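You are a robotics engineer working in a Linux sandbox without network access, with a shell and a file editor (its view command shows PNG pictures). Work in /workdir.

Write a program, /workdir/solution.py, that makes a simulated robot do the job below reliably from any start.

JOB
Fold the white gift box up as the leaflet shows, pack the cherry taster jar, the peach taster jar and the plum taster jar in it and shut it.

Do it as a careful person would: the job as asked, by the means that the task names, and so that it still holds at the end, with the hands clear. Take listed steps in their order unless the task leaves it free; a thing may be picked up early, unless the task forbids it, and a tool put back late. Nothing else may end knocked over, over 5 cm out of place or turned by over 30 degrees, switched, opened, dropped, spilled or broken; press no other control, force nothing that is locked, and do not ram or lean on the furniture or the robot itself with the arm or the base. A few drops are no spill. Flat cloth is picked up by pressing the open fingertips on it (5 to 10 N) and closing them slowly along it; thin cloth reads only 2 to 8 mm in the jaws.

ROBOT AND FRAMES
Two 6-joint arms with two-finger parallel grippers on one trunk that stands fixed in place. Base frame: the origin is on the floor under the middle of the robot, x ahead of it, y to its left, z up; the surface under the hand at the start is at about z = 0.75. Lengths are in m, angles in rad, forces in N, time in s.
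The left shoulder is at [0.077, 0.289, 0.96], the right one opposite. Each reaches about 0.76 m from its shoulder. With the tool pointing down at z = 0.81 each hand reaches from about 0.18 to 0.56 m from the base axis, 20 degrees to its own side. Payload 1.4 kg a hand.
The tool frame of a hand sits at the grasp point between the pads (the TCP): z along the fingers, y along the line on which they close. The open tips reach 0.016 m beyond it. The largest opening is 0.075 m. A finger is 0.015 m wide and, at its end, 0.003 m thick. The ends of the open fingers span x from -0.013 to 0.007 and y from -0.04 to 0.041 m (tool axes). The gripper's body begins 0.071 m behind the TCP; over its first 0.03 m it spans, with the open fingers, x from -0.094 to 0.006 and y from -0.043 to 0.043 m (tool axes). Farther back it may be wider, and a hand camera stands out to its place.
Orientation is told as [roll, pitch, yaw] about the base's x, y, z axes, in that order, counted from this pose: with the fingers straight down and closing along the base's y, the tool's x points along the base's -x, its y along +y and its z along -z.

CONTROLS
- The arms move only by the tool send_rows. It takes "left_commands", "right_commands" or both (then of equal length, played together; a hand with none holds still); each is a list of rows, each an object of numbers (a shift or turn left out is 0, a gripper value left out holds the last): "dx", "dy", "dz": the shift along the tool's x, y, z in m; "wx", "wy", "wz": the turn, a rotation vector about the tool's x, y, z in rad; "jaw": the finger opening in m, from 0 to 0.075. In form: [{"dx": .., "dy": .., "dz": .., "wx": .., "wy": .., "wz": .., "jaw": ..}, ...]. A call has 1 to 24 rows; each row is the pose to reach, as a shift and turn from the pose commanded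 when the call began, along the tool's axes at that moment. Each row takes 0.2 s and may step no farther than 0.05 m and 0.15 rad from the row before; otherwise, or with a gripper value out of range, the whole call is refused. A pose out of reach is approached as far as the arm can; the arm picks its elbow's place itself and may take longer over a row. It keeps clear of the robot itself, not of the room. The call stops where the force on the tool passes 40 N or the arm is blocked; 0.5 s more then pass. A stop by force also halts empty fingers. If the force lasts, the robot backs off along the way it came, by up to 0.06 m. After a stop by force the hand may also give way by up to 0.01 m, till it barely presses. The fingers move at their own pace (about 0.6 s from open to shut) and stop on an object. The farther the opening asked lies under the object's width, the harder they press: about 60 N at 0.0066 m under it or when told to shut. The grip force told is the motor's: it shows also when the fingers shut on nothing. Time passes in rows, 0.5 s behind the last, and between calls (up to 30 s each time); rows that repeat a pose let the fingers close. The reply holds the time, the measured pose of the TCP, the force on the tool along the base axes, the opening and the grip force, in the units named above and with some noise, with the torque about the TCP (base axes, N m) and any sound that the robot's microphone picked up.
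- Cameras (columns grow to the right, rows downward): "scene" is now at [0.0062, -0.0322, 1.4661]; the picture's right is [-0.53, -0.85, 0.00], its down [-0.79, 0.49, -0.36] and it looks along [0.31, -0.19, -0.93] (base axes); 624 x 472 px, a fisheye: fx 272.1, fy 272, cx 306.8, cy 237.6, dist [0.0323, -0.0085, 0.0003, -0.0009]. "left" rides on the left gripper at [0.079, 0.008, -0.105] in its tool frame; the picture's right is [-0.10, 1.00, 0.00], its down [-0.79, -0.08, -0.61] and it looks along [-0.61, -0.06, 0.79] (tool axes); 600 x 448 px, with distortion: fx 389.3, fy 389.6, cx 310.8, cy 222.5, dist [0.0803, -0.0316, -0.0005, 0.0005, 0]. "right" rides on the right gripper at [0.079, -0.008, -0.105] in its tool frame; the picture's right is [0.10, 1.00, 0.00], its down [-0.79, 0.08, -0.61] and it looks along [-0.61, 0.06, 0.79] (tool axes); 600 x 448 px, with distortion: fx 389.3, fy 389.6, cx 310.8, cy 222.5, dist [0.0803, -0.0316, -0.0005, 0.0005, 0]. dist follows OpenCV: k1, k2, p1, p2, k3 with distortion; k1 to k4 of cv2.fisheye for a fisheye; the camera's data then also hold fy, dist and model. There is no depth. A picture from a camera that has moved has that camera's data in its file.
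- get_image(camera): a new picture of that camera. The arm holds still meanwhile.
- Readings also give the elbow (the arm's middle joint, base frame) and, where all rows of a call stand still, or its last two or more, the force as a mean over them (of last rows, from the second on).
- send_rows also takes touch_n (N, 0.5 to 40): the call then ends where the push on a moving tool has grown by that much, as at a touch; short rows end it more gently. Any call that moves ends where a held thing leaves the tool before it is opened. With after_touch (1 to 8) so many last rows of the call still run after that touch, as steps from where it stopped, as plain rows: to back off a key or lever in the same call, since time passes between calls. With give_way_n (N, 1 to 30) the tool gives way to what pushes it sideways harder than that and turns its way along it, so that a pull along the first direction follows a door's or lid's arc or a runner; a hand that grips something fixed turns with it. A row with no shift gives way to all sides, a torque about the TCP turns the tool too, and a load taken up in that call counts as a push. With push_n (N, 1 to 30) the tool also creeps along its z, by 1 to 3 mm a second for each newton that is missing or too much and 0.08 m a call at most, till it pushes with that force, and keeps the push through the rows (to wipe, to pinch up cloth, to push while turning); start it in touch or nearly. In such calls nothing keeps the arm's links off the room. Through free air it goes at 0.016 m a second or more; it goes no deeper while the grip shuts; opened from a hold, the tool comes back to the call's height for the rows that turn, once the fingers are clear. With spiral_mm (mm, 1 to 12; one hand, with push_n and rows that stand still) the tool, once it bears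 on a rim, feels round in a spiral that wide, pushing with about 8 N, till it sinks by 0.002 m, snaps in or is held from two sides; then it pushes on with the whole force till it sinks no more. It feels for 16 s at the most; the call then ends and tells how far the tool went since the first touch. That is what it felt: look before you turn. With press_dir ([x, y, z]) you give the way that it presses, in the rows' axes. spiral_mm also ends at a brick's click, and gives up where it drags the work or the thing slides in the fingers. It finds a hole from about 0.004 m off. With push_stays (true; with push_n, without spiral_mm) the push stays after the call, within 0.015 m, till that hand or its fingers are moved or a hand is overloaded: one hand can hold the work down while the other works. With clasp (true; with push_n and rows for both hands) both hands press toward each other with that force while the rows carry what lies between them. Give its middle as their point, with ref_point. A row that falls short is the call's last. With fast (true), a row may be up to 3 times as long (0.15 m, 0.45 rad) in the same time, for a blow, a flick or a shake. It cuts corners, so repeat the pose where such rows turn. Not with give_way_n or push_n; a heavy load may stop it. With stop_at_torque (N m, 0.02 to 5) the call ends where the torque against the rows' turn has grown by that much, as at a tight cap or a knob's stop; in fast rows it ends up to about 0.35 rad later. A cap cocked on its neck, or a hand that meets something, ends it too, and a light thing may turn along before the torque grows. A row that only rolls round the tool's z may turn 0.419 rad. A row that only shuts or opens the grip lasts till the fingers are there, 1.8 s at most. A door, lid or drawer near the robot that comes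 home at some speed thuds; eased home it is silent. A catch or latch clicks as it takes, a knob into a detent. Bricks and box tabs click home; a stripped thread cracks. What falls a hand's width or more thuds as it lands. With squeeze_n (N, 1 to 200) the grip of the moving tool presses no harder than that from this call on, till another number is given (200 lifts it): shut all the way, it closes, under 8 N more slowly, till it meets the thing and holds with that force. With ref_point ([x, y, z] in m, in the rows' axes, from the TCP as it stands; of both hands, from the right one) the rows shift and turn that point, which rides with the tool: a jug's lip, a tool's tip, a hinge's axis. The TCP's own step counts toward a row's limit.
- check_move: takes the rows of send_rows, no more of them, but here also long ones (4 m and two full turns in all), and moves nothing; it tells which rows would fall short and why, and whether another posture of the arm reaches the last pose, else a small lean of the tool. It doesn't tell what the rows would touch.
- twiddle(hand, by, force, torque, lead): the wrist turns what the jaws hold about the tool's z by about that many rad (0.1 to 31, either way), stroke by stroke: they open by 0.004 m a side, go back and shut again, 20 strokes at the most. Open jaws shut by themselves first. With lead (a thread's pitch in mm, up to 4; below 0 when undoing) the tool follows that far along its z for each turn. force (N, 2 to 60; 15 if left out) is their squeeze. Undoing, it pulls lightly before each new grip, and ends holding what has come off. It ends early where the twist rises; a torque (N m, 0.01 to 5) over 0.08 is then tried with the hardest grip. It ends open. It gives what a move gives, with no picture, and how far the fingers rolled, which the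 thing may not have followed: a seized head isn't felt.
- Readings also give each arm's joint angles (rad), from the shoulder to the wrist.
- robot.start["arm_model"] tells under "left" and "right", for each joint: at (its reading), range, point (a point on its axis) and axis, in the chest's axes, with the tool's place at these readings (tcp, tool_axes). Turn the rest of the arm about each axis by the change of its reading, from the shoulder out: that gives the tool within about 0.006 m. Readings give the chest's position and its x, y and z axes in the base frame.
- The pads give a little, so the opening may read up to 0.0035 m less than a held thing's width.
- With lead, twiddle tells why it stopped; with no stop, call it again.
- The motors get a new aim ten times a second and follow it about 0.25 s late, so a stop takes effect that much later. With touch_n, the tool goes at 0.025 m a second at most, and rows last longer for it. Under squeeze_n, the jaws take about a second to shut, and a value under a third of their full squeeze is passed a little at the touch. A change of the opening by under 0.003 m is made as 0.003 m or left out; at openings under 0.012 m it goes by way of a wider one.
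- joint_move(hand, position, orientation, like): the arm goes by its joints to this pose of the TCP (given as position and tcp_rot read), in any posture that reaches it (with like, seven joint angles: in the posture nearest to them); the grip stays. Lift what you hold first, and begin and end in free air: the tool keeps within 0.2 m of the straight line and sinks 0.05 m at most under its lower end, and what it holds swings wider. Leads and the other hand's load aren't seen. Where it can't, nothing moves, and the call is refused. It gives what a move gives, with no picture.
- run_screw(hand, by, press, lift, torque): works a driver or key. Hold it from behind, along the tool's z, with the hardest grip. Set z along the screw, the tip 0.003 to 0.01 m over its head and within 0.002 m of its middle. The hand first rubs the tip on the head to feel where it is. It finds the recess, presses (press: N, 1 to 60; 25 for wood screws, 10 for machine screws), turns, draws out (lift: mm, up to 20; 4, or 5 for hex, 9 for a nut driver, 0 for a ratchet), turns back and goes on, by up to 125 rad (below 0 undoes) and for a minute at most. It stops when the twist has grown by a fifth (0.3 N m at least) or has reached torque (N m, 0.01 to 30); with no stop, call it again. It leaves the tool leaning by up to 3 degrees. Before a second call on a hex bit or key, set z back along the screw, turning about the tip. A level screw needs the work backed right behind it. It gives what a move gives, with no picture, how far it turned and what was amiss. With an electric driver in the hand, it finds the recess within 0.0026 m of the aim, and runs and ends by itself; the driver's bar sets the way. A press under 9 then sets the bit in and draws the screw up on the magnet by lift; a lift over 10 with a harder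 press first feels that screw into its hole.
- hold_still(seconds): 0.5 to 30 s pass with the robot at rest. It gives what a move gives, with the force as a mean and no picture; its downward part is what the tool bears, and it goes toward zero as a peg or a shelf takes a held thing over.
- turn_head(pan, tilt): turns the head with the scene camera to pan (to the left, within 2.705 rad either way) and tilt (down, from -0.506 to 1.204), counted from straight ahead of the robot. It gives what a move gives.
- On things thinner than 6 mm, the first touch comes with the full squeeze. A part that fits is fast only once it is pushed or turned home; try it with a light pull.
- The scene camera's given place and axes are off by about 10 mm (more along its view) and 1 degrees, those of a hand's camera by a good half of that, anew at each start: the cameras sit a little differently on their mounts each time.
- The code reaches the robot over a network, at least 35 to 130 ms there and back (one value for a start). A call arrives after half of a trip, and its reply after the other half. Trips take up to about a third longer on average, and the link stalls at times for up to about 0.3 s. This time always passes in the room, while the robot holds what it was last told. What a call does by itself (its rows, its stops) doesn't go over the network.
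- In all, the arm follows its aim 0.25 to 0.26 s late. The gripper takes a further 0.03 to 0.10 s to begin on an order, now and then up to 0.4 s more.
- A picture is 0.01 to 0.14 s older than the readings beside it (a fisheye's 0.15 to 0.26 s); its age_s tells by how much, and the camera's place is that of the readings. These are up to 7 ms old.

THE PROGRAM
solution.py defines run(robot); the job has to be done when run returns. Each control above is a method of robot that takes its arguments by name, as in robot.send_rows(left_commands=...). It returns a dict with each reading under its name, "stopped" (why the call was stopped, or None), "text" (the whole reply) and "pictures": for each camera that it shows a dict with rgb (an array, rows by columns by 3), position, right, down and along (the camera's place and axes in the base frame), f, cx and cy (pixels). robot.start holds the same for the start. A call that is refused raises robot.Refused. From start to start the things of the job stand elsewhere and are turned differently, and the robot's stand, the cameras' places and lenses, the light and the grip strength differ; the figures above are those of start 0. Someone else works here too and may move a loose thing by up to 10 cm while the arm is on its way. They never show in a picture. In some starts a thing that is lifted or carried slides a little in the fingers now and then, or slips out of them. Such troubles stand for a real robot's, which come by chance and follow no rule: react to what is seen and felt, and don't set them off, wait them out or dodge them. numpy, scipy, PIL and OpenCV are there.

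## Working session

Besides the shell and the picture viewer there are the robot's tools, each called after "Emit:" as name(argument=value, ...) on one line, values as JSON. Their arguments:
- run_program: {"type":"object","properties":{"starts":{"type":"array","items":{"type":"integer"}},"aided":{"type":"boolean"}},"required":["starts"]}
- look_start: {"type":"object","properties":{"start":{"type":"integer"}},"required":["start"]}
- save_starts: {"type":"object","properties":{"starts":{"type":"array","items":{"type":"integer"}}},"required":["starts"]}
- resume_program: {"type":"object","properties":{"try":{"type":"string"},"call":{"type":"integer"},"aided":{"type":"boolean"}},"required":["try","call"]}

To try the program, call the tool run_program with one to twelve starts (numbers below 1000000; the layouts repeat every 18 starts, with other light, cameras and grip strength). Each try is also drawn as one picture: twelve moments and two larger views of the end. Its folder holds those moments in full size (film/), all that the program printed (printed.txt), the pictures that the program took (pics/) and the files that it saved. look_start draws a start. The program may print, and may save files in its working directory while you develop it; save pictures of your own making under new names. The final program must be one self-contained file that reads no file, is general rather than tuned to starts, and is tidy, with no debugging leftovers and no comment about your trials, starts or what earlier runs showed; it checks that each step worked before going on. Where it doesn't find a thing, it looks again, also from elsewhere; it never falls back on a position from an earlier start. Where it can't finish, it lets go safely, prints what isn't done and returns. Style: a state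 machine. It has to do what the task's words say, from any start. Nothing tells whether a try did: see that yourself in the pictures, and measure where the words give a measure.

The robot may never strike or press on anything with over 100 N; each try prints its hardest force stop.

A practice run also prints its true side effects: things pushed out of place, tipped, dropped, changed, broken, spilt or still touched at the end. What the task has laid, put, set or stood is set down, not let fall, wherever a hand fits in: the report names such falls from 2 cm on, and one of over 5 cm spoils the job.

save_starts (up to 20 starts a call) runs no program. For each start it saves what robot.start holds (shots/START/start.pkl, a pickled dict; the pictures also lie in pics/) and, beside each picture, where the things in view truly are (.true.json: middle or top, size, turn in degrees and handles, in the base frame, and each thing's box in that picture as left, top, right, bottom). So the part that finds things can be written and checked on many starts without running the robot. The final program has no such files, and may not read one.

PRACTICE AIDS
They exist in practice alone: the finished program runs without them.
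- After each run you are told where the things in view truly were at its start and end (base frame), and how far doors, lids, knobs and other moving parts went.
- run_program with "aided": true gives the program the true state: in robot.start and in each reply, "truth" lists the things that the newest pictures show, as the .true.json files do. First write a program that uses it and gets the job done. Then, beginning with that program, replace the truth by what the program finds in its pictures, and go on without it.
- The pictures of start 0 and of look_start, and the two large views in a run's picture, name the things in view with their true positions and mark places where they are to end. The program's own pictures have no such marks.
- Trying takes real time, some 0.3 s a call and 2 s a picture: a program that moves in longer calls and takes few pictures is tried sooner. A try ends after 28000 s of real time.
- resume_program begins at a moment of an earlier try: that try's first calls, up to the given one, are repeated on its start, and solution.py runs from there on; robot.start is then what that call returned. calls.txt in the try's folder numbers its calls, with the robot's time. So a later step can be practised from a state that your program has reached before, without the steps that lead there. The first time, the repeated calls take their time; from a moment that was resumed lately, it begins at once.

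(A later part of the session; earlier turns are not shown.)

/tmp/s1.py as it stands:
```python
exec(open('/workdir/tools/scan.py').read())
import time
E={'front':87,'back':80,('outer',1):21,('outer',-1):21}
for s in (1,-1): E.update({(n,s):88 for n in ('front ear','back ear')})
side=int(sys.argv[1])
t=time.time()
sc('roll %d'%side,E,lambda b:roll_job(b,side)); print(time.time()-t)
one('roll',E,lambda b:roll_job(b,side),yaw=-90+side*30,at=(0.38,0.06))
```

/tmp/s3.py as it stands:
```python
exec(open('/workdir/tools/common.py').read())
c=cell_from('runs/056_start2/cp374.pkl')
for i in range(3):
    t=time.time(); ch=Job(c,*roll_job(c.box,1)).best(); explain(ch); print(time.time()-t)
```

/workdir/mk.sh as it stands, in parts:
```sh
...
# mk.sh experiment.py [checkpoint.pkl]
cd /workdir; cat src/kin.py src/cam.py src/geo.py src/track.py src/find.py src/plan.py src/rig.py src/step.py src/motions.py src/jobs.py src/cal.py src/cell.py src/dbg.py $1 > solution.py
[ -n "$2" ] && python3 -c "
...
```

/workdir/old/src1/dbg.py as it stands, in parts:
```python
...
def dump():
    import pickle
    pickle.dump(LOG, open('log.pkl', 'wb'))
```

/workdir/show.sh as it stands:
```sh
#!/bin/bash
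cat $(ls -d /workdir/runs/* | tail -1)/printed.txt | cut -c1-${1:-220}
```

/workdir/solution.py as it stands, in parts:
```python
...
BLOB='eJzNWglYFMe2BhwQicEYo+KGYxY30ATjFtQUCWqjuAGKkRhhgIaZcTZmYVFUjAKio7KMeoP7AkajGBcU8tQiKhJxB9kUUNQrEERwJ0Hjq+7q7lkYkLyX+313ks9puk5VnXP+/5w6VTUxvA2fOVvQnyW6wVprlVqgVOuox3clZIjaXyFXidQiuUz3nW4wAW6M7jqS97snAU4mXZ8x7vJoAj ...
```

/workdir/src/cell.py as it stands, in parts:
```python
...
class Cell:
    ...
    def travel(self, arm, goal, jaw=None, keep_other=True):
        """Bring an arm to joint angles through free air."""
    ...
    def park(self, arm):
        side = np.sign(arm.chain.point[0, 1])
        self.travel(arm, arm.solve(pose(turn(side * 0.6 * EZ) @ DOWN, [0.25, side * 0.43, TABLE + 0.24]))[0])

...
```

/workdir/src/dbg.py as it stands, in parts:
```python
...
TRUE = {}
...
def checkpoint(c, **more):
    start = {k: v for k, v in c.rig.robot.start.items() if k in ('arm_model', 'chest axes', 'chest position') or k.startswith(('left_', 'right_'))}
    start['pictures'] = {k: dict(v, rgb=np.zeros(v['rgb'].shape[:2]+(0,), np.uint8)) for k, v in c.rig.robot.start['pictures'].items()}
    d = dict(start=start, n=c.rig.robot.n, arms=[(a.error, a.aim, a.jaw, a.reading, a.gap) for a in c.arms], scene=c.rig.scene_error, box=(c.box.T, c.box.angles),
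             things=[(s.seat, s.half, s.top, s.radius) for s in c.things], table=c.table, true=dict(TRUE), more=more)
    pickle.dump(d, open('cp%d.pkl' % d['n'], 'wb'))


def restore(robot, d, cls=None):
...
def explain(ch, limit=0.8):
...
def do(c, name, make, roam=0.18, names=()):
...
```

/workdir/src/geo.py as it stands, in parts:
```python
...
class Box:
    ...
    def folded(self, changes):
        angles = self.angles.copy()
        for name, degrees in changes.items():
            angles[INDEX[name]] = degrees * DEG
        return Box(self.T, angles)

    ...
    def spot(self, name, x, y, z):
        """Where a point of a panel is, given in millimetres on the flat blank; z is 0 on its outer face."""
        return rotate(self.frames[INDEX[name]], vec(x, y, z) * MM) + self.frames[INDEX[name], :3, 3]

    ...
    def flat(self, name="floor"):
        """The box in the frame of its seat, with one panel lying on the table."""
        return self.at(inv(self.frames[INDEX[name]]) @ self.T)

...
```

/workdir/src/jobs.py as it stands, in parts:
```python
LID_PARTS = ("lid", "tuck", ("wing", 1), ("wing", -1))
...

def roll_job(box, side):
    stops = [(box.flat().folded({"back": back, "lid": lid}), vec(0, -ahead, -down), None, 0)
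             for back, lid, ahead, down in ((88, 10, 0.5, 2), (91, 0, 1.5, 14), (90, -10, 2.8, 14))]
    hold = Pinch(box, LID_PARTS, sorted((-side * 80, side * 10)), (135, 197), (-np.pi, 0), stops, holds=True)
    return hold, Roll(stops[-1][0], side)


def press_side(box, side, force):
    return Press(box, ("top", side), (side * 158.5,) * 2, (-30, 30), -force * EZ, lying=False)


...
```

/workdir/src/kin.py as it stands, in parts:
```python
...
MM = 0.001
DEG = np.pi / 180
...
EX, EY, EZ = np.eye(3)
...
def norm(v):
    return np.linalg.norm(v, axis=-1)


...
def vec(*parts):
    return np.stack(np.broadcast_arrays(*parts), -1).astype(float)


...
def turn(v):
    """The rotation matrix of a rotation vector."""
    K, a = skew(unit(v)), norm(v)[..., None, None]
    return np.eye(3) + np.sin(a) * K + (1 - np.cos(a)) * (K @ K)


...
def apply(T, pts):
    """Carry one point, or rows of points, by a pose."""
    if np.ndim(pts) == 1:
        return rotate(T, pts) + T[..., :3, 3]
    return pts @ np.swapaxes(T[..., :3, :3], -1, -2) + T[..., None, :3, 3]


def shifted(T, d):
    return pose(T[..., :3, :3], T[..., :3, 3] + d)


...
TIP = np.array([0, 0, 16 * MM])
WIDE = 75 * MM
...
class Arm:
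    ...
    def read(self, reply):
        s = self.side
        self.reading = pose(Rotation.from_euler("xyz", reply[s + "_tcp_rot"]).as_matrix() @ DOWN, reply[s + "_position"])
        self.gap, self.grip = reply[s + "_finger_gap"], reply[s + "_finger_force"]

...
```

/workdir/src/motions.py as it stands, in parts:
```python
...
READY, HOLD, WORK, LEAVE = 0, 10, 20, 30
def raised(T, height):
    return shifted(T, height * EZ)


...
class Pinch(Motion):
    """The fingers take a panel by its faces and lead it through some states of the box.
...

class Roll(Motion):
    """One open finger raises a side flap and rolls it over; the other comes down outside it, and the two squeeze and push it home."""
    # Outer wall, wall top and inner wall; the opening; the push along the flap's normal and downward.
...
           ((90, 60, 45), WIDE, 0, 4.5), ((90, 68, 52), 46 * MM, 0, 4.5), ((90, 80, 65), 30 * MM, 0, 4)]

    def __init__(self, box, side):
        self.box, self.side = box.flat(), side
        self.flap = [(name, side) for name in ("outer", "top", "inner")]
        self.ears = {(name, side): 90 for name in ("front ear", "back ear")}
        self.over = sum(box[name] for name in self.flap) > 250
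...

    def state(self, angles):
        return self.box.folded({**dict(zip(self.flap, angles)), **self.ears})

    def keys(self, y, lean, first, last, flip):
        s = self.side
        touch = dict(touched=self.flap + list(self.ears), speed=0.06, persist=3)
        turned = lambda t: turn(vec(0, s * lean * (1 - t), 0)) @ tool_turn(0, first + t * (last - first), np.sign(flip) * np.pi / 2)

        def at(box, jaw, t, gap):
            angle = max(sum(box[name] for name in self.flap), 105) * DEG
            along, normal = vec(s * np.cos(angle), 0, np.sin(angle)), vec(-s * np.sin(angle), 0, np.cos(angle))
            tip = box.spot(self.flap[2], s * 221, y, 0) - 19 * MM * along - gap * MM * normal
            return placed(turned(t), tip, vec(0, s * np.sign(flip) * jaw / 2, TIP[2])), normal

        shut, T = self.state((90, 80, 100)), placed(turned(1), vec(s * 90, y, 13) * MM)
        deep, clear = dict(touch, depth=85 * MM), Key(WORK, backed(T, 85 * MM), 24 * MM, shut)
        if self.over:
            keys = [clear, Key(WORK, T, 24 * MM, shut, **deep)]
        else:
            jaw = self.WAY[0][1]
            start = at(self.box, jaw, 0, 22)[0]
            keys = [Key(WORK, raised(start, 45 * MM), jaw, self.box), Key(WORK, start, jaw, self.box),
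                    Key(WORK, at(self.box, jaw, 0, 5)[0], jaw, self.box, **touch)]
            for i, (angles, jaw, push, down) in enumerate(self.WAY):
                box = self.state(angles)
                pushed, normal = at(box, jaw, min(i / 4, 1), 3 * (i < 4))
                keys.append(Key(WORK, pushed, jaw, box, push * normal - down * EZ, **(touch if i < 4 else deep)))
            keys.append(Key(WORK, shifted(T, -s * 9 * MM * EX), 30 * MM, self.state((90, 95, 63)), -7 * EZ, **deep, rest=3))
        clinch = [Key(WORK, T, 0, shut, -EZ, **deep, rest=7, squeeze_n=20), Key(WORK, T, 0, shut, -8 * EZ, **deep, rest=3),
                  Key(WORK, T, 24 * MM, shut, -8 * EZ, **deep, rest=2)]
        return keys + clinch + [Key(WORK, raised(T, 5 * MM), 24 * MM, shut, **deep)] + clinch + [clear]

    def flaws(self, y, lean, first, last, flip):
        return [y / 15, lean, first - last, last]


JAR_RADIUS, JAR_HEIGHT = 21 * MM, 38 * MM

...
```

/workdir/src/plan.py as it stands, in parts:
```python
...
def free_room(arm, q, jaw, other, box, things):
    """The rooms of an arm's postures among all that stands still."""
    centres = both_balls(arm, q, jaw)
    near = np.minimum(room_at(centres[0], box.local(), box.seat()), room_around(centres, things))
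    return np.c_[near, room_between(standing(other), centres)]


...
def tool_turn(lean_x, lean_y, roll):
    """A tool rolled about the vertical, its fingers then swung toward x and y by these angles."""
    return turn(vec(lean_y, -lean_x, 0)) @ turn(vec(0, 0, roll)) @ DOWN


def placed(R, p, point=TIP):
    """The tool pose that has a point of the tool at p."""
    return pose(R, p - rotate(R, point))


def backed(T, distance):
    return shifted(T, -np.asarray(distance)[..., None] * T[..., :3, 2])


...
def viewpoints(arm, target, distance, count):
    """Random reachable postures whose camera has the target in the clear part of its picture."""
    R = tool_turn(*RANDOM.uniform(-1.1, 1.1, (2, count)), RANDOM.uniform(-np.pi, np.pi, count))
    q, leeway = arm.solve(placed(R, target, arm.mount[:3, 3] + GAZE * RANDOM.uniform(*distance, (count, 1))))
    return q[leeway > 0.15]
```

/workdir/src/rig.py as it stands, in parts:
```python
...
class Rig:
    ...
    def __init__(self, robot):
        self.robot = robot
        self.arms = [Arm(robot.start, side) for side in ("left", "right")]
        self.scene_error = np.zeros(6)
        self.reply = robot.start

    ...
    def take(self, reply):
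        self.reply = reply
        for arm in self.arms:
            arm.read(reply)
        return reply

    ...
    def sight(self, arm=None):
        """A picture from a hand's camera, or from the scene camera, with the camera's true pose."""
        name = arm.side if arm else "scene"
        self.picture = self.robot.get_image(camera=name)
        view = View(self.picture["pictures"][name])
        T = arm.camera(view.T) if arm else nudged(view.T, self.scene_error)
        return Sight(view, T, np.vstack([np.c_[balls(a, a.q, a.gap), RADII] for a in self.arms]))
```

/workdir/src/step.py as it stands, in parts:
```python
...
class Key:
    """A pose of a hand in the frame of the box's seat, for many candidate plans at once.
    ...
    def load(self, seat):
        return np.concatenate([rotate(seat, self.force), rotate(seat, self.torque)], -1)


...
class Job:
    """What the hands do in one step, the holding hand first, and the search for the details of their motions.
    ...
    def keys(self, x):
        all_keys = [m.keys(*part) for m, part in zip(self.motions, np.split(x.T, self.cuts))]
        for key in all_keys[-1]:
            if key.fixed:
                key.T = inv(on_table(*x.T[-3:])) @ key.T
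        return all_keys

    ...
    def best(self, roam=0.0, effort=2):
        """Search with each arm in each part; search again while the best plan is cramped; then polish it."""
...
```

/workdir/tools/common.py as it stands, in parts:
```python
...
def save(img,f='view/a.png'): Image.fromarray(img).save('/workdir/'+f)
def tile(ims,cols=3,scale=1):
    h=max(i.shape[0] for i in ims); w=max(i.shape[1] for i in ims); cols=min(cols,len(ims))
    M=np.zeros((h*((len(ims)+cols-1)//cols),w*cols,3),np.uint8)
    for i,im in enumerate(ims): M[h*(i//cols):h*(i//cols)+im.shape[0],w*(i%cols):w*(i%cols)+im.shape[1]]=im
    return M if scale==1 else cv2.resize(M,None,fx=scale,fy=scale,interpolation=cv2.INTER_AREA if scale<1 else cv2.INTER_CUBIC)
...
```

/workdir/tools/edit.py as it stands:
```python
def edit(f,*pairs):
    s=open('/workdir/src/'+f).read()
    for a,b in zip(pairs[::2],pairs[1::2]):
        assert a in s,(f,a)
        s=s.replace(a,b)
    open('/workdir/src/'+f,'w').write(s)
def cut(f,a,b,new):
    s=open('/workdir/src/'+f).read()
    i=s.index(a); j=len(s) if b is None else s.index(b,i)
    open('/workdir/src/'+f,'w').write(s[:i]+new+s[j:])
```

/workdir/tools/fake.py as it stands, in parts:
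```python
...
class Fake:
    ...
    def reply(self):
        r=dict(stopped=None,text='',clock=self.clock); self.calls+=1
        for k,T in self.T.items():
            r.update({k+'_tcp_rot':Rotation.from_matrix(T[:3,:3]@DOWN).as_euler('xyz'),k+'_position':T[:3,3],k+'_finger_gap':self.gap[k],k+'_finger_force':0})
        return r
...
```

Emit:
resume_program(try="056_start2", call=374, aided=true)

```text
start 2: the program ran to its end; ended at 996 s after 18 calls; force stops 0; side effects: jam box lid is still touched; jam box left dust is still touched; picture: runs/057_start2/film.png
truly, at the start (base frame, m): white gift box middle [0.389, 0.171, 0.751], turned -64.0 degrees; cherry taster jar middle [0.385, -0.25, 0.773], turned -68.0 degrees; white gift box inside top [0.393, 0.173, 0.753], turned -64.0 degrees; peach taster jar middle [0.459, -0.22, 0.773], turned -68.0 degrees; plum taster jar middle [0.533, -0.189, 0.773], turned -68.0 degrees; white gift box front wall middle [0.315, 0.136, 0.751], turned to 0.0 degrees (shut 90.0, open 0.0); white gift box right front ear middle [0.365, 0.035, 0.751], turned to -0.0 degrees (shut 90.0, open 0.0); white gift box left front ear middle [0.267, 0.238, 0.751], turned to -0.0 degrees (shut 90.0, open 0.0); white gift box right outer wall middle [0.443, 0.06, 0.751], turned to -0.0 degrees (shut 90.0, open 0.0); white gift box left outer wall middle [0.335, 0.283, 0.751], turned to -0.0 degrees (shut 90.0, open 0.0); white gift box back wall middle [0.463, 0.207, 0.751], turned to -0.0 degrees (shut 90.0, open 0.0); white gift box right wall top middle [0.458, 0.029, 0.751], turned to -0.0 degrees (shut 90.0, open 0.0); white gift box left wall top middle [0.32, 0.313, 0.751], turned to -0.0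 degrees (shut 90.0, open 0.0); white gift box right back ear middle [0.51, 0.105, 0.751], turned to 0.0 degrees (shut 90.0, open 0.0); white gift box right inner wall middle [0.472, 0.0, 0.751], turned to -0.0 degrees (shut 90.0, open 0.0); white gift box left back ear middle [0.412, 0.308, 0.751], turned to 0.0 degrees (shut 90.0, open 0.0)
truly, at the end (base frame, m): white gift box middle [0.386, 0.091, 0.752], turned -84.0 degrees; cherry taster jar middle [0.385, -0.25, 0.773], turned -68.0 degrees; white gift box inside top [0.39, 0.092, 0.753], turned -84.0 degrees; peach taster jar middle [0.459, -0.22, 0.773], turned -68.0 degrees; plum taster jar middle [0.533, -0.189, 0.773], turned -68.0 degrees; white gift box right front ear middle [0.366, -0.001, 0.782], turned to 89.4 degrees (shut 90.0, open 0.0); white gift box right outer wall middle [0.396, -0.002, 0.783], turned to 89.6 degrees (shut 90.0, open 0.0); white gift box right inner wall middle [0.395, 0.005, 0.784], turned to 98.9 degrees (shut 90.0, open 0.0); white gift box right wall top middle [0.396, 0.002, 0.814], turned to 80.3 degrees (shut 90.0, open 0.0); white gift box right back ear middle [0.426, 0.005, 0.782], turned to 89.4 degrees (shut 90.0, open 0.0); white gift box left lid wing middle [0.437, 0.202, 0.862], turned to -0.3 degrees (shut 90.0, open 0.0); white gift box lid middle [0.448, 0.098, 0.862], turned to -6.0 degrees (shut 90.0, open 0.0); white gift box tuck flap middle [0.459, 0.099, 0.938], turned to 1.0 degrees (shut 90.0, open 0.0); white gift box front wall middle [0.334, 0.086, 0.783], turned to 88.4 degrees (shut 90.0, open 0.0); white gift box back wall middle [0.439, 0.097, 0.782], turned to 87.7 degrees (shut 90.0, open 0.0); white gift box right lid wing middle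 [0.459, -0.006, 0.862], turned to 0.1 degrees (shut 90.0, open 0.0)
truly, parts that move: white gift box front wall turns from 90 (shut) to 0 (open) degrees: 0 at the start, 0 to 88.4 on the way, 88.4 at the end; white gift box right front ear turns from 90 (shut) to 0 (open) degrees: -0 at the start, -0 to 89.5 on the way, 89.4 at the end; white gift box left front ear turns from 90 (shut) to 0 (open) degrees: -0 at the start, -0 to 87.2 on the way, 87.2 at the end; white gift box right outer wall turns from 90 (shut) to 0 (open) degrees: -0 at the start, -0 to 90 on the way, 89.6 at the end; white gift box left outer wall turns from 90 (shut) to 0 (open) degrees: -0 at the start, -0 to 21.2 on the way, 21.1 at the end; white gift box back wall turns from 90 (shut) to 0 (open) degrees: -0 at the start, -0 to 87.7 on the way, 87.7 at the end; white gift box right wall top turns from 90 (shut) to 0 (open) degrees: -0 at the start, -0 to 93.1 on the way, 80.3 at the end; white gift box left wall top turns from 90 (shut) to 0 (open) degrees: -0 at the start, -0 to -0 on the way, 0 at the end
  l cost 3 room 0.91 at 0.38 0.09 -85
958 key 1 l -66,71,133 F 1,0,-1 g26 | F=87 B=81 lfe=87 lbe=84 lO=21 (387 92 y-85 t0) 
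961 key 2 l -65,71,133 F 1,0,-1 g2 | F=87 B=81 lfe=87 lbe=84 lO=21 (387 92 y-85 t0) 
963 key 5 l -66,65,128 F 0,-2,-12 g2 | F=87 B=84 lfe=87 lbe=84 lO=21 (387 92 y-84 t0) 
967 key 1 r 245,-2,38 F 0,1,-2 g14 | B=84 lfe=87 lbe=84 rfe=89 rO=22 (387 92 y-84 t0) 
973 key 9 r 81,-5,27 F 0,0,-3 g34 | F=87 B=84 rfe=89 rbe=90 rO=89 rT=93 rI=54 (387 92 y-85 t0) 
975 key 10 r 85,-12,5 F 0,0,-4 g29 | F=87 B=84 lbe=84 rfe=89 rbe=89 rO=89 rT=93 rI=69 (387 92 y-84 t0) 
977 key 11 r 93,-10,6 F 0,0,1 g9 | F=87 B=84 lbe=84 rfe=90 rbe=90 rO=90 rT=70 rI=110 (387 92 y-84 t0) 
wait [ 93. -10.   6.] [ 1. -0.  2.] tilt 0.2 0.0086 33.5 [90.0, 69.7, 110.3] 86.7 []
couple [94. -8. 15.] [ 1. -0.  2.] tilt 3.2 0.0126 0.0 [89.8, 73.6, 106.3] 86.7 []
slide [95. -9.  7.] [ 1. -0. -1.] tilt 3.2 0.0126 0.2 [89.7, 77.3, 103.0] 86.7 []
up [95. -8. 12.] [ 2. -1.  4.] tilt 3.5 0.0126 0.7 [89.7, 77.3, 102.9] 86.3 []
slide [96. -9.  7.] [ 2.  0. -2.] tilt 3.5 0.0126 0.7 [89.7, 77.8, 102.5] 86.3 []
open [92. -6.  9.] [-0. -0.  1.] tilt 0.6 0.0244 0.1 [89.6, 78.0, 101.2] 86.3 []
j9 [92. -6. 17.] [ 0. -0.  1.] tilt 0.5 0.0096 3.7 [89.7, 79.0, 101.3] 86.2 []
slide [93. -6. 11.] [-1.  1. -7.] tilt 0.6 0.0096 2.9 [89.7, 80.7, 99.7] 88.4 ['heard: click']
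open [92. -5. 12.] [-0.  0. -0.] tilt 0.2 0.0236 0.1 [89.6, 80.3, 98.9] 88.4 []
```

```bash
cd /workdir && cat > /tmp/ed.py <<'EOF'
exec(open('/workdir/tools/edit.py').read())
cut('jobs.py','def roll_job','def press_side','''def roll_job(box, side):
    held = lambda back, lid: box.flat().folded({"back": back, "lid": lid})
    stops = [(held(88, 8), vec(0, -0.5, -2), None, 0), (held(90, -3), vec(0, -2.2, -14), None, 0)]
    return Pinch(box, LID_PARTS, sorted((-side * 80, side * 10)), (135, 197), (-np.pi, 0), stops, holds=True), Roll(held(90, -8), side)


''')
cut('motions.py','class Roll(','JAR_RADIUS,','''class Roll(Motion):
    """One finger raises a side flap and rolls it over; the other comes down outside it, and the two work its tab into the slot."""
    # Outer wall, wall top and inner wall; the opening; the push along the flap's normal and downward.
    WAY = [((60, 10, 10), 14 * MM, 2.0, 0), ((88, 13, 13), 45 * MM, 2.2, 0), ((90, 30, 22), WIDE, 4.0, 0), ((90, 48, 32), WIDE, 3.5, 1),
           ((90, 60, 45), WIDE, 0, 4.5), ((90, 68, 52), 46 * MM, 0, 4.5), ((90, 80, 65), 30 * MM, 0, 4)]

    def __init__(self, box, side):
        self.box, self.side = box.flat(), side
        self.flap = [(name, side) for name in ("outer", "top", "inner")]
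        self.ears = {(name, side): 90 for name in ("front ear", "back ear")}
        self.touch = dict(touched=self.flap + list(self.ears), speed=0.06, persist=3)
        self.deep = dict(self.touch, depth=85 * MM)
        self.curl = sum(box[name] for name in self.flap)
        self.states = [self.state(step[0]) for step in self.WAY]
        self.pushed, self.jammed, self.shut = map(self.state, [(78, 50, 60), (90, 95, 63), (90, 80, 100)])
        self.bounds = [(-25, 25), (-0.2, 0.7), (-0.9, 0.9), (-0.8, 0.8), (-1, 1)]

    def state(self, angles):
        return self.box.folded({**dict(zip(self.flap, angles)), **self.ears})

    def keys(self, y, lean, first, last, flip):
        s = self.side
        turned = lambda lean, t: turn(vec(0, s * lean, 0)) @ tool_turn(0, first + t * (last - first), np.sign(flip) * np.pi / 2)
        pad = lambda jaw: vec(0, s * np.sign(flip) * jaw / 2, TIP[2])

        def on_flap(box, jaw, t, gap):
            angle = max(sum(box[name] for name in self.flap), 105) * DEG
            along, normal = vec(s * np.cos(angle), 0, np.sin(angle)), vec(-s * np.sin(angle), 0, np.cos(angle))
            tip = box.spot(self.flap[2], s * 221, y, 0) - 19 * MM * along - gap * MM * normal
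            return placed(turned(lean * (1 - t), t), tip, pad(jaw)), normal

        def behind_wall(box, lean, gap):
            return placed(turned(lean, 1), box.spot(self.flap[0], s * 148, y, -gap), -pad(62 * MM) + 2 * TIP)

        T, keys, begin = placed(turned(0, 1), vec(s * 90, y, 13) * MM), [], len(self.WAY)
        if self.curl < 85:
            jaw, begin = self.WAY[0][1], 0
            start = on_flap(self.box, jaw, 0, 22)[0]
            keys = [Key(WORK, raised(start, 45 * MM), jaw, self.box), Key(WORK, start, jaw, self.box),
                    Key(WORK, on_flap(self.box, jaw, 0, 5)[0], jaw, self.box, **self.touch)]
        elif self.curl < 245:
            start, begin = behind_wall(self.box, 0.65, 9), 5
            keys = [Key(WORK, backed(start, 50 * MM), 62 * MM, self.box), Key(WORK, start, 62 * MM, self.box, **self.touch),
                    Key(WORK, behind_wall(self.pushed, 0.35, 0), 62 * MM, self.pushed, -2 * s * EX, **self.touch)]
        for i, (box, (_, jaw, push, down)) in list(enumerate(zip(self.states, self.WAY)))[begin:]:
            pushed, normal = on_flap(box, jaw, min(i / 4, 1), 3 * (i < 4))
            keys.append(Key(WORK, pushed, jaw, box, push * normal - down * EZ, **(self.touch if i < 4 else self.deep)))
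        clear = Key(WORK, backed(T, 85 * MM), 24 * MM, self.shut)
        if keys:
            keys.append(Key(WORK, shifted(T, -s * 9 * MM * EX), 30 * MM, self.jammed, -6 * EZ, **self.deep, rest=3))
        return (keys or [clear, Key(WORK, T, 24 * MM, self.shut, **self.deep)]) + self.clinch(T) + [clear]

    def clinch(self, T):
        """Squeeze the tab over its slot, hold it there lightly so that it can sink, and rub the inner wall down."""
        key = lambda T, jaw, down, rest, **more: Key(WORK, T, jaw * MM, self.shut, -down * EZ, **self.deep, rest=rest, **more)
        tilted, couple = placed(turn(-self.side * 3 * DEG * EY) @ T[..., :3, :3], apply(T, TIP)), -self.side * 0.3 * EY
        high = raised(T, 8 * MM)
        rub = [key(high, 20, 0, 1), key(high, 9, 0, 3), key(T, 9, 8, 2)]
        return [key(T, 0, 1, 6, squeeze_n=20), key(raised(tilted, 6 * MM), 13, 0, 4, torque=couple),
                key(tilted, 13, 3.5, 3, torque=couple)] + 3 * rub + [key(T, 24, 0, 1)]

    def flaws(self, y, lean, first, last, flip):
        return [y / 15, lean, first - last, last]


''')
edit('step.py','''        all_keys = [m.keys(*part) for m, part in zip(self.motions, np.split(x.T, self.cuts))]
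''','''        """The keys of one plan, or without repetitions those of many."""
        all_keys = [m.keys(*part) for m, part in zip(self.motions, np.split(x.T, self.cuts))]
        if x.ndim > 1:
            all_keys = [list(dict.fromkeys(keys)) for keys in all_keys]
''')
edit('rig.py','''        self.reply = reply
        for arm''','''        self.reply = reply
        self.clicks += "click" in reply["text"]
        for arm''','self.reply = robot.start','self.reply, self.clicks = robot.start, 0')
EOF
python3 /tmp/ed.py; export OMP_NUM_THREADS=1; cat >> /tmp/s3.py <<'EOF'
for st in ((51,50,64),(40,48,61),(90,70,109)):
    b=c.box.folded(dict(zip([(n,1) for n in ('outer','top','inner')],st)))
    explain(Job(c,*roll_job(b,1)).best())
EOF
sed -i 's/range(3)/range(1)/' /tmp/s3.py
python3 /tmp/s3.py & python3 /tmp/s1.py -1; wait
cat > exp/e33.py <<'EOF'
def run(robot):
    global VERBOSE
    c=restore(robot,BLOB)
    for side in (1,-1):
        VERBOSE=1
        do(c,'roll %d'%side,lambda b:roll_job(b,side))
        if c.box['outer',side]<80: return
    VERBOSE=0
    R=c.arms[1]; c.park(c.arms[0])
    t=TRUE['peach taster jar']['centre']
    for i in range(3):
        q=viewpoints(R,vec(*t),(0.22,0.3),2000); q=q[free_room(R,q,WIDE,c.arms[0],c.box,c.things).min(1)>4]
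        c.travel(R,q[norm(q-R.q).argsort()[20*i]],WIDE); s=c.rig.sight(R)
        pickle.dump((s.view.__dict__,s.T,s.hidden>0),open('jars%d.pkl'%i,'wb'))
    checkpoint(c,**c.more)
EOF
./go.sh e33 056 374
```

```text
  l cost 9.8 room 0.77 flaws 0.7 seat 0.0; 1.18 obst 0.8 b58
  x -80 186 -0.37 -0.12 -2.27 -0.20 0.47 0.55 0.60 0.38 0.09 -1.48
4.9715211391448975
  l cost 8.9 room 0.74 flaws 0.4 seat 0.0; 1.13 obst 0.8 b58; 0.6 box(h0) 0.7 b34
  x -73 179 -1.04 0.94 -0.13 -0.03 0.55 0.57 0.62 0.38 0.09 -1.48
  l cost 8.8 room 0.73 flaws 0.6 seat 0.0; 1.13 obst 0.8 b58; 0.6 box(h0) 0.7 b31
  x -72 194 -1.11 0.23 -0.49 -0.13 0.10 0.57 0.27 0.38 0.09 -1.48
  l cost 8.3 room 0.74 flaws 0.4 seat 0.0; 1.0 obst 0.8 b58; 0.6 box(h0) 0.7 b34
  x -73 179 -1.04 0.82 -0.22 0.08 0.57 0.57 0.93 0.38 0.09 -1.48
roll -1 l 12/0.70 @0.39,-0.04,-92 | l 11/0.70 @0.39,-0.04,-92 | l 13/0.66 @0.39,-0.05,-90 | r 254/-0.24 @0.38,0.04,79
26.662205696105957
roll
  r cost 11.5 room 0.70 flaws 0.4 seat 1.3; 0.4 lag 0.8; 0 own; 1.13 box(h1) 0.9 b43; 0.6 box(h0) 0.7 b12
  x 75 179 -1.94 -0.70 -0.06 0.08 0.57 0.57 0.76 0.39 -0.04 -1.62
runs/056_start2 call 374
```

Emit:
resume_program(try="056_start2", call=374, aided=true)

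```text
start 2: the program ran to its end; ended at 1126 s after 81 calls; force stops 0; side effects: none; picture: runs/058_start2/film.png
truly, at the start (base frame, m): white gift box middle [0.389, 0.171, 0.751], turned -64.0 degrees; cherry taster jar middle [0.385, -0.25, 0.773], turned -68.0 degrees; white gift box inside top [0.393, 0.173, 0.753], turned -64.0 degrees; peach taster jar middle [0.459, -0.22, 0.773], turned -68.0 degrees; plum taster jar middle [0.533, -0.189, 0.773], turned -68.0 degrees; white gift box front wall middle [0.315, 0.136, 0.751], turned to 0.0 degrees (shut 90.0, open 0.0); white gift box right front ear middle [0.365, 0.035, 0.751], turned to -0.0 degrees (shut 90.0, open 0.0); white gift box left front ear middle [0.267, 0.238, 0.751], turned to -0.0 degrees (shut 90.0, open 0.0); white gift box right outer wall middle [0.443, 0.06, 0.751], turned to -0.0 degrees (shut 90.0, open 0.0); white gift box left outer wall middle [0.335, 0.283, 0.751], turned to -0.0 degrees (shut 90.0, open 0.0); white gift box back wall middle [0.463, 0.207, 0.751], turned to -0.0 degrees (shut 90.0, open 0.0); white gift box right wall top middle [0.458, 0.029, 0.751], turned to -0.0 degrees (shut 90.0, open 0.0); white gift box left wall top middle [0.32, 0.313, 0.751], turned to -0.0 degrees (shut 90.0, open 0.0); white gift box right back ear middle [0.51, 0.105, 0.751], turned to 0.0 degrees (shut 90.0, open 0.0); white gift box right inner wall middle [0.472, 0.0, 0.751], turned to -0.0 degrees (shut 90.0, open 0.0); white gift box left back ear middle [0.412, 0.308, 0.751], turned to 0.0 degrees (shut 90.0, open 0.0)
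truly, at the end (base frame, m): white gift box middle [0.418, -0.02, 0.751], turned -83.0 degrees; cherry taster jar middle [0.385, -0.25, 0.773], turned -68.0 degrees; white gift box inside top [0.422, -0.02, 0.753], turned -83.0 degrees; peach taster jar middle [0.459, -0.22, 0.773], turned -68.0 degrees; plum taster jar middle [0.533, -0.189, 0.773], turned -68.0 degrees; taster jar tray middle [0.459, -0.22, 0.755], turned -68.0 degrees; white gift box right lid wing middle [0.482, -0.117, 0.863], turned to -0.3 degrees (shut 90.0, open 0.0); white gift box right wall top middle [0.429, -0.11, 0.813], turned to 85.2 degrees (shut 90.0, open 0.0); white gift box right front ear middle [0.4, -0.113, 0.781], turned to 89.4 degrees (shut 90.0, open 0.0); white gift box right outer wall middle [0.429, -0.113, 0.782], turned to 89.6 degrees (shut 90.0, open 0.0); white gift box right inner wall middle [0.429, -0.106, 0.783], turned to 94.1 degrees (shut 90.0, open 0.0); white gift box front wall middle [0.367, -0.026, 0.782], turned to 89.3 degrees (shut 90.0, open 0.0); white gift box lid middle [0.47, -0.014, 0.862], turned to -1.2 degrees (shut 90.0, open 0.0); white gift box tuck flap middle [0.47, -0.014, 0.939], turned to 0.9 degrees (shut 90.0, open 0.0); white gift box back wall middle [0.469, -0.014, 0.782], turned to 90.4 degrees (shut 90.0, open 0.0); spray bottle trigger middle [0.75, -0.499, 0.847], turned to -0.0 degrees (shut 0.0, open 20.0)
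truly, parts that move: white gift box front wall turns from 90 (shut) to 0 (open) degrees: 0 at the start, 0 to 89.4 on the way, 89.3 at the end; white gift box right front ear turns from 90 (shut) to 0 (open) degrees: -0 at the start, -0 to 90.6 on the way, 89.4 at the end; white gift box left front ear turns from 90 (shut) to 0 (open) degrees: -0 at the start, -0 to 90 on the way, 89.4 at the end; white gift box right outer wall turns from 90 (shut) to 0 (open) degrees: -0 at the start, -0 to 90.4 on the way, 89.6 at the end; white gift box left outer wall turns from 90 (shut) to 0 (open) degrees: -0 at the start, -0 to 90.4 on the way, 89.6 at the end; white gift box back wall turns from 90 (shut) to 0 (open) degrees: -0 at the start, -0 to 90.5 on the way, 90.4 at the end; white gift box right wall top turns from 90 (shut) to 0 (open) degrees: -0 at the start, -0 to 99.3 on the way, 85.2 at the end; white gift box left wall top turns from 90 (shut) to 0 (open) degrees: -0 at the start, -0 to 99.3 on the way, 83.4 at the end
416 -22 y-82 t0) 
1063 key 2 r 71,52,133 F -1,0,-1 g2 | B=90 rbe=89 rO=90 rT=85 rI=94 (417 -22 y-83 t0) 
1065 key 4 r 72,53,129 F -2,-1,-14 g2 | B=90 L=-2 rbe=90 rO=90 rT=85 rI=94 (417 -21 y-83 t0) 
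1069 key 1 l -246,2,34 F 0,1,-2 g14 | B=90 L=-2 lO=21 rbe=89 rO=90 rT=85 rI=94 (417 -21 y-83 t0) 
1075 key 9 l -78,-3,30 F 1,1,-5 g30 | F=89 B=90 L=-3 lfe=90 lbe=90 lO=90 lT=99 lI=49 (417 -22 y-83 t0) 
1077 key 10 l -79,-6,9 F 0,1,-5 g30 | F=89 B=90 L=-3 lfe=90 lbe=90 lO=90 lT=99 lI=60 rT=85 (417 -22 y-83 t0) 
1079 key 11 l -86,-4,11 F -1,0,0 g17 | F=89 B=90 L=-3 lfe=89 lbe=89 lO=89 lT=75 lI=97 rT=85 (417 -22 y-83 t0) 
1081 key 12 l -88,-4,13 F -3,-1,4 g13 | F=89 B=90 lfe=90 lbe=90 lO=90 lT=70 lI=107 rT=85 (417 -21 y-83 t2) 
1082 key 13 l -89,-5,10 F -2,1,-2 g13 | F=89 B=90 L=-3 lfe=90 lbe=90 lO=90 lT=70 lI=107 rT=85 (417 -21 y-83 t0) 
1084 key 14 l -89,-1,19 F 0,0,0 g20 | F=89 L=-3 lfe=90 lbe=90 lO=90 lT=70 lI=107 rT=85 (417 -21 y-83 t0) 
1086 key 15 l -89,-1,18 F 0,0,1 g9 | F=89 L=-3 lfe=90 lbe=90 lO=90 lT=70 lI=110 rT=85 (417 -21 y-83 t0) 
1088 key 16 l -89,-3,14 F 1,2,-10 g9 | F=89 L=-3 lfe=90 lbe=90 lO=90 lT=81 lI=100 rT=85 (417 -21 y-83 t0) heard: click
1089 key 17 l -92,0,17 F -1,-2,3 g20 | F=89 L=-3 lfe=90 lbe=90 lO=90 lT=81 lI=98 rT=85 (417 -21 y-83 t0) 
1092 key 18 l -90,1,19 F -1,-1,2 g14 | F=89 L=-3 lfe=90 lbe=90 lO=90 lT=81 lI=98 rT=85 (417 -21 y-83 t0) 
1094 key 19 l -90,-8,5 F -1,0,-4 g12 | F=89 B=90 L=-3 lfe=90 lbe=90 lO=90 lT=83 lI=98 rT=85 (417 -21 y-83 t0) 
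1096 key 20 l -91,-4,16 F -1,-1,2 g20 | F=89 L=-3 lfe=89 lbe=90 lO=90 lT=82 lI=97 rT=85 (417 -21 y-83 t0) 
1098 key 21 l -90,-2,19 F 0,0,1 g11 | F=89 L=-3 lfe=90 lbe=90 lO=90 lT=82 lI=97 rT=85 (417 -21 y-83 t0) 
1101 key 22 l -90,-8,4 F -1,0,-4 g11 | F=89 B=90 L=-3 lfe=90 lbe=90 lO=90 lT=84 lI=97 rT=85 (417 -21 y-83 t0) 
1102 key 23 l -91,-1,9 F -1,-1,2 g24 | F=89 L=-3 lfe=89 lbe=90 lO=90 lT=83 lI=96 rT=85 (417 -21 y-83 t0) 
1104 key 24 l -90,-45,82 F -1,-1,1 g24 | F=89 L=-3 lfe=89 lbe=90 lO=90 lT=83 lI=96 rT=85 (417 -21 y-83 t0) 
1105 key 5 r 70,56,133 F -1,0,-1 g2 | F=89 lfe=89 lbe=90 lO=90 lT=83 lI=96 rT=85 (418 -20 y-83 t0) 
1107 key 6 r 70,56,132 F -1,0,-1 g26 | F=89 lfe=89 lbe=90 lO=90 lT=83 lI=96 rT=85 (418 -20 y-83 t0) 
1108 key 7 r 91,58,190 F 0,0,0 g26 | F=89 B=90 lfe=89 lbe=90 lO=90 lT=83 lI=96 (418 -20 y-83 t0) 
look 448: F=89 B=91 L=-2 rfe=89 rbe=89 rO=89 rT=85 rI=94 lfe=89 lbe=90 lO=89 lT=83 lI=96 box(0.409 -0.023 0.750 y-84 t0) share 0.83 off [-0.1 -0.1 -0.1 -1.   0.3 -0.3]
```

```bash
cd /workdir && ./show.sh 200 | sed 's/ [lr][fb]e=[0-9]*//g' | head -70
```

```text
roll 1 6s
  l cost 9.8 room 0.77 flaws 0.7 seat 0.0; 1.18 obst 0.8 b58
  x -80 186 -0.37 -0.12 -2.27 -0.20 0.47 0.55 0.60 0.38 0.09 -1.48
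960 key 1 l -67,71,128 F 1,0,0 g26 | F=87 B=81 lO=21 (387 92 y-85 t0) 
963 key 2 l -66,70,130 F 1,0,0 g2 | F=87 B=81 lO=21 (386 92 y-85 t0) 
964 key 4 l -67,51,125 F 0,-1,-13 g2 | F=87 B=90 L=-3 lO=21 (386 91 y-84 t0) 
969 key 1 r 245,-2,38 F 0,1,-2 g14 | B=90 L=-3 lO=21 rO=22 (386 91 y-84 t0) 
975 key 9 r 84,-4,32 F -1,1,-5 g25 | F=87 B=90 L=-3 rO=90 rT=99 rI=56 (385 92 y-85 t0) 
977 key 10 r 83,-10,5 F 0,0,-4 g30 | F=87 B=90 L=-3 rO=89 rT=98 rI=62 (385 92 y-85 t0) 
980 key 11 r 93,-9,6 F 0,0,1 g9 | F=87 B=90 L=-3 rO=90 rT=74 rI=107 (385 92 y-84 t0) 
982 key 12 r 94,-5,16 F 1,0,1 g13 | F=87 L=-3 rO=90 rT=79 rI=101 (386 91 y-84 t0) 
983 key 13 r 94,-8,9 F 1,0,-3 g13 | F=88 B=90 L=-3 rO=90 rT=81 rI=99 (386 91 y-84 t0) heard: click
985 key 14 r 91,-3,19 F 0,0,1 g21 | F=88 B=90 L=-3 rO=90 rT=81 rI=98 (386 91 y-84 t0) 
988 key 15 r 92,-4,20 F 0,0,0 g9 | F=88 B=90 L=-4 rO=90 rT=82 rI=98 (385 91 y-84 t0) 
989 key 16 r 92,-4,17 F -1,2,-11 g9 | F=88 B=90 L=-3 rO=90 rT=82 rI=98 (385 91 y-84 t0) 
991 key 17 r 93,-5,17 F 0,0,1 g20 | F=88 L=-4 rO=90 rT=82 rI=98 (385 91 y-84 t0) 
994 key 18 r 91,-4,19 F 0,0,1 g11 | F=88 B=90 L=-4 rO=90 rT=82 rI=98 (385 91 y-84 t0) 
996 key 19 r 93,-13,4 F 0,1,-6 g9 | F=88 B=90 L=-4 rO=90 rT=84 rI=96 (385 91 y-84 t0) 
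998 key 20 r 91,-4,17 F 0,0,1 g20 | F=88 B=90 L=-4 rO=90 rT=84 rI=96 (385 91 y-84 t0) 
1000 key 21 r 91,-5,18 F 0,0,1 g12 | F=88 B=90 L=-4 rO=90 rT=84 rI=96 (385 91 y-84 t0) 
1003 key 22 r 95,-12,5 F 0,1,-6 g14 | F=88 B=90 L=-4 rO=90 rT=86 rI=95 (385 91 y-84 t0) 
1004 key 23 r 92,-6,10 F 0,0,1 g24 | F=88 B=90 L=-4 rO=90 rT=85 rI=94 (385 91 y-84 t0) 
1006 key 24 r 90,-46,86 F 0,0,0 g24 | F=88 L=-4 rO=90 rT=85 rI=94 (385 91 y-84 t0) 
1007 key 5 l -66,53,132 F 0,0,0 g2 | F=88 L=-3 rO=90 rT=85 rI=94 (385 90 y-84 t1) 
1009 key 6 l -66,53,131 F 0,0,0 g26 | F=88 rO=90 rT=85 rI=94 (384 90 y-84 t0) 
1010 key 7 l -125,53,156 F -1,0,0 g26 | F=88 rO=90 rT=85 rI=94 (384 90 y-84 t0) 
look 405: F=89 B=90 L=-1 rO=89 rT=85 rI=94 lO=20 box(0.378 0.084 0.751 y-84 t1) share 0.82 off [-0.3 -0.5 -0.3 -0.3 -1.8  1.5]
roll -1 5s
  r cost 44.5 room -0.14 flaws 1.6 seat 0.0; 0.4 lag -0.1; 0.7 obst 0.4 b58; 1.18 obst 0.6 b58; 1.10 box(h1) 0.8 b43; 1.11 box(h1) 0.8 b43; 1.13 box(h1) 0.7 b43; 1.16 box(h1) 0.8 b43; 1.17 box(h1) 0.8
  x 80 197 -3.05 0.17 -13 0.09 0.42 0.42 0.88 0.38 0.08 -1.46
  r cost 14.1 room 0.57 flaws 0.4 seat 1.0; 0 own; 0.6 box(h0) 0.6 b12
  x 75 188 -1.93 -0.24 1.97 0.06 0.58 0.59 0.39 0.41 -0.03 -1.46
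  l cost 0.0 room 1.60 flaws 0.0 seat 0.0
  x -25 -91 1.63 0.87 0.38 0.08 -1.46
1037 key 1 l -24,-53,27 F 0,0,-1 g26 | F=88 B=90 lO=21 rO=90 rT=85 rI=94 (386 89 y-83 t0) 
1040 key 2 l -25,-52,26 F 0,0,0 g2 | F=89 B=90 lO=21 rO=90 rT=85 rI=94 (385 89 y-83 t0) 
1042 key 7 l 92,-34,26 F 0,1,-2 g2 | F=89 B=90 lO=21 rO=90 rT=85 rI=94 (417 -22 y-82 t2) 
1044 key 8 l 91,-35,24 F 0,0,1 g26 | F=89 B=90 lO=21 rO=90 rT=85 rI=94 (416 -22 y-82 t0) 
1045 key 9 l 94,-39,85 F 0,0,2 g26 | F=89 B=90 rO=90 rT=85 rI=94 (416 -22 y-82 t0) 
look 417: F=88 B=90 rO=89 rT=85 rI=94 lO=20 box(0.406 -0.023 0.752 y-83 t0) share 0.87 off [ 0.2 -0.2 -0.3 -1.9  2.2  1.6]
roll -1 5s
  r cost 11.1 room 0.75 flaws 0.4 seat 0.0; 0.4 lag 0.8; 0.6 box(h0) 0.7 b9
  x 74 193 -1.93 -0.98 0.82 0.02 0.56 0.58 0.58 0.41 -0.02 -1.45
1061 key 1 r 70,53,135 F -1,0,-2 g27 | B=90 rO=90 rT=85 rI=94 (416 -22 y-82 t0) 
1063 key 2 r 71,52,133 F -1,0,-1 g2 | B=90 rO=90 rT=85 rI=94 (417 -22 y-83 t0) 
1065 key 4 r 72,53,129 F -2,-1,-14 g2 | B=90 L=-2 rO=90 rT=85 rI=94 (417 -21 y-83 t0) 
1069 key 1 l -246,2,34 F 0,1,-2 g14 | B=90 L=-2 lO=21 rO=90 rT=85 rI=94 (417 -21 y-83 t0) 
1075 key 9 l -78,-3,30 F 1,1,-5 g30 | F=89 B=90 L=-3 lO=90 lT=99 lI=49 (417 -22 y-83 t0) 
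1077 key 10 l -79,-6,9 F 0,1,-5 g30 | F=89 B=90 L=-3 lO=90 lT=99 lI=60 rT=85 (417 -22 y-83 t0) 
1079 key 11 l -86,-4,11 F -1,0,0 g17 | F=89 B=90 L=-3 lO=89 lT=75 lI=97 rT=85 (417 -22 y-83 t0) 
1081 key 12 l -88,-4,13 F -3,-1,4 g13 | F=89 B=90 lO=90 lT=70 lI=107 rT=85 (417 -21 y-83 t2) 
1082 key 13 l -89,-5,10 F -2,1,-2 g13 | F=89 B=90 L=-3 lO=90 lT=70 lI=107 rT=85 (417 -21 y-83 t0) 
1084 key 14 l -89,-1,19 F 0,0,0 g20 | F=89 L=-3 lO=90 lT=70 lI=107 rT=85 (417 -21 y-83 t0) 
1086 key 15 l -89,-1,18 F 0,0,1 g9 | F=89 L=-3 lO=90 lT=70 lI=110 rT=85 (417 -21 y-83 t0) 
1088 key 16 l -89,-3,14 F 1,2,-10 g9 | F=89 L=-3 lO=90 lT=81 lI=100 rT=85 (417 -21 y-83 t0) heard: click
1089 key 17 l -92,0,17 F -1,-2,3 g20 | F=89 L=-3 lO=90 lT=81 lI=98 rT=85 (417 -21 y-83 t0) 
1092 key 18 l -90,1,19 F -1,-1,2 g14 | F=89 L=-3 lO=90 lT=81 lI=98 rT=85 (417 -21 y-83 t0) 
1094 key 19 l -90,-8,5 F -1,0,-4 g12 | F=89 B=90 L=-3 lO=90 lT=83 lI=98 rT=85 (417 -21 y-83 t0) 
1096 key 20 l -91,-4,16 F -1,-1,2 g20 | F=89 L=-3 lO=90 lT=82 lI=97 rT=85 (417 -21 y-83 t0) 
1098 key 21 l -90,-2,19 F 0,0,1 g11 | F=89 L=-3 lO=90 lT=82 lI=97 rT=85 (417 -21 y-83 t0) 
1101 key 22 l -90,-8,4 F -1,0,-4 g11 | F=89 B=90 L=-3 lO=90 lT=84 lI=97 rT=85 (417 -21 y-83 t0) 
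1102 key 23 l -91,-1,9 F -1,-1,2 g24 | F=89 L=-3 lO=90 lT=83 lI=96 rT=85 (417 -21 y-83 t0) 
1104 key 24 l -90,-45,82 F -1,-1,1 g24 | F=89 L=-3 lO=90 lT=83 lI=96 rT=85 (417 -21 y-83 t0) 
1105 key 5 r 70,56,133 F -1,0,-1 g2 | F=89 lO=90 lT=83 lI=96 rT=85 (418 -20 y-83 t0) 
1107 key 6 r 70,56,132 F -1,0,-1 g26 | F=89 lO=90 lT=83 lI=96 rT=85 (418 -20 y-83 t0) 
1108 key 7 r 91,58,190 F 0,0,0 g26 | F=89 B=90 lO=90 lT=83 lI=96 (418 -20 y-83 t0) 
look 448: F=89 B=91 L=-2 rO=89 rT=85 rI=94 lO=89 lT=83 lI=96 box(0.409 -0.023 0.750 y-84 t0) share 0.83 off [-0.1 -0.1 -0.1 -1.   0.3 -0.3]
```

```bash
cd /workdir && cat > /tmp/ed.py <<'EOF'
exec(open('/workdir/tools/edit.py').read())
edit('motions.py','key(T, 0, 1, 6, squeeze_n=20)','key(T, 0, 1, 9, squeeze_n=30)','key(high, 9, 0, 3)','key(high, 9, 0, 5)')
EOF
python3 /tmp/ed.py; cat > /tmp/v.py <<'EOF'
exec(open('/workdir/tools/common.py').read())
ims=[pickle.load(open('runs/058_start2/jars%d.pkl'%i,'rb'))[0]['rgb'] for i in range(3)]
sc=pickle.load(open('runs/058_start2/look448.pkl','rb'))['sights'][-1][0]['rgb']
save(tile(ims+[sc],2))
EOF
python3 /tmp/v.py; ls runs/058_start2/*.pkl; ls shots | wc -l; python3 -c "
import json;print(json.dumps(json.load(open('/workdir/shots/2/pics/000_scene.true.json')))[:200])
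d=json.load(open('/workdir/shots/2/pics/000_scene.true.json'))
for t in (d['things'] if isinstance(d,dict) else d):
    if 'gift box' not in t['name'] or 'inside' in t['name']: print(t)
"
```

```text
runs/058_start2/cp405.pkl
runs/058_start2/cp448.pkl
runs/058_start2/cp455.pkl
runs/058_start2/jars0.pkl
runs/058_start2/jars1.pkl
runs/058_start2/jars2.pkl
runs/058_start2/look405.pkl
runs/058_start2/look417.pkl
runs/058_start2/look448.pkl
18
{"time_s": 0.0, "things": [{"name": "white gift box", "centre": [0.389, 0.171, 0.751], "size": [0.186, 0.103, 0.003], "yaw": -64.0, "tilt": 0, "foot_top_z": [0.75, 0.753], "box": [172, 199, 238, 265]}
{'name': 'cherry taster jar', 'centre': [0.385, -0.25, 0.773], 'size': [0.042, 0.042, 0.038], 'yaw': -68.0, 'tilt': 0, 'foot_top_z': [0.754, 0.792], 'box': [333, 181, 348, 200]}
{'name': 'white gift box inside', 'top': [0.393, 0.173, 0.753], 'size': [0.142, 0.076], 'yaw': -64.0}
{'name': 'peach taster jar', 'centre': [0.459, -0.22, 0.773], 'size': [0.042, 0.042, 0.038], 'yaw': -68.0, 'tilt': 0, 'foot_top_z': [0.754, 0.792], 'box': [315, 164, 331, 183]}
{'name': 'plum taster jar', 'centre': [0.533, -0.189, 0.773], 'size': [0.042, 0.042, 0.038], 'yaw': -68.0, 'tilt': 0, 'foot_top_z': [0.754, 0.792], 'box': [299, 149, 313, 166]}
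```

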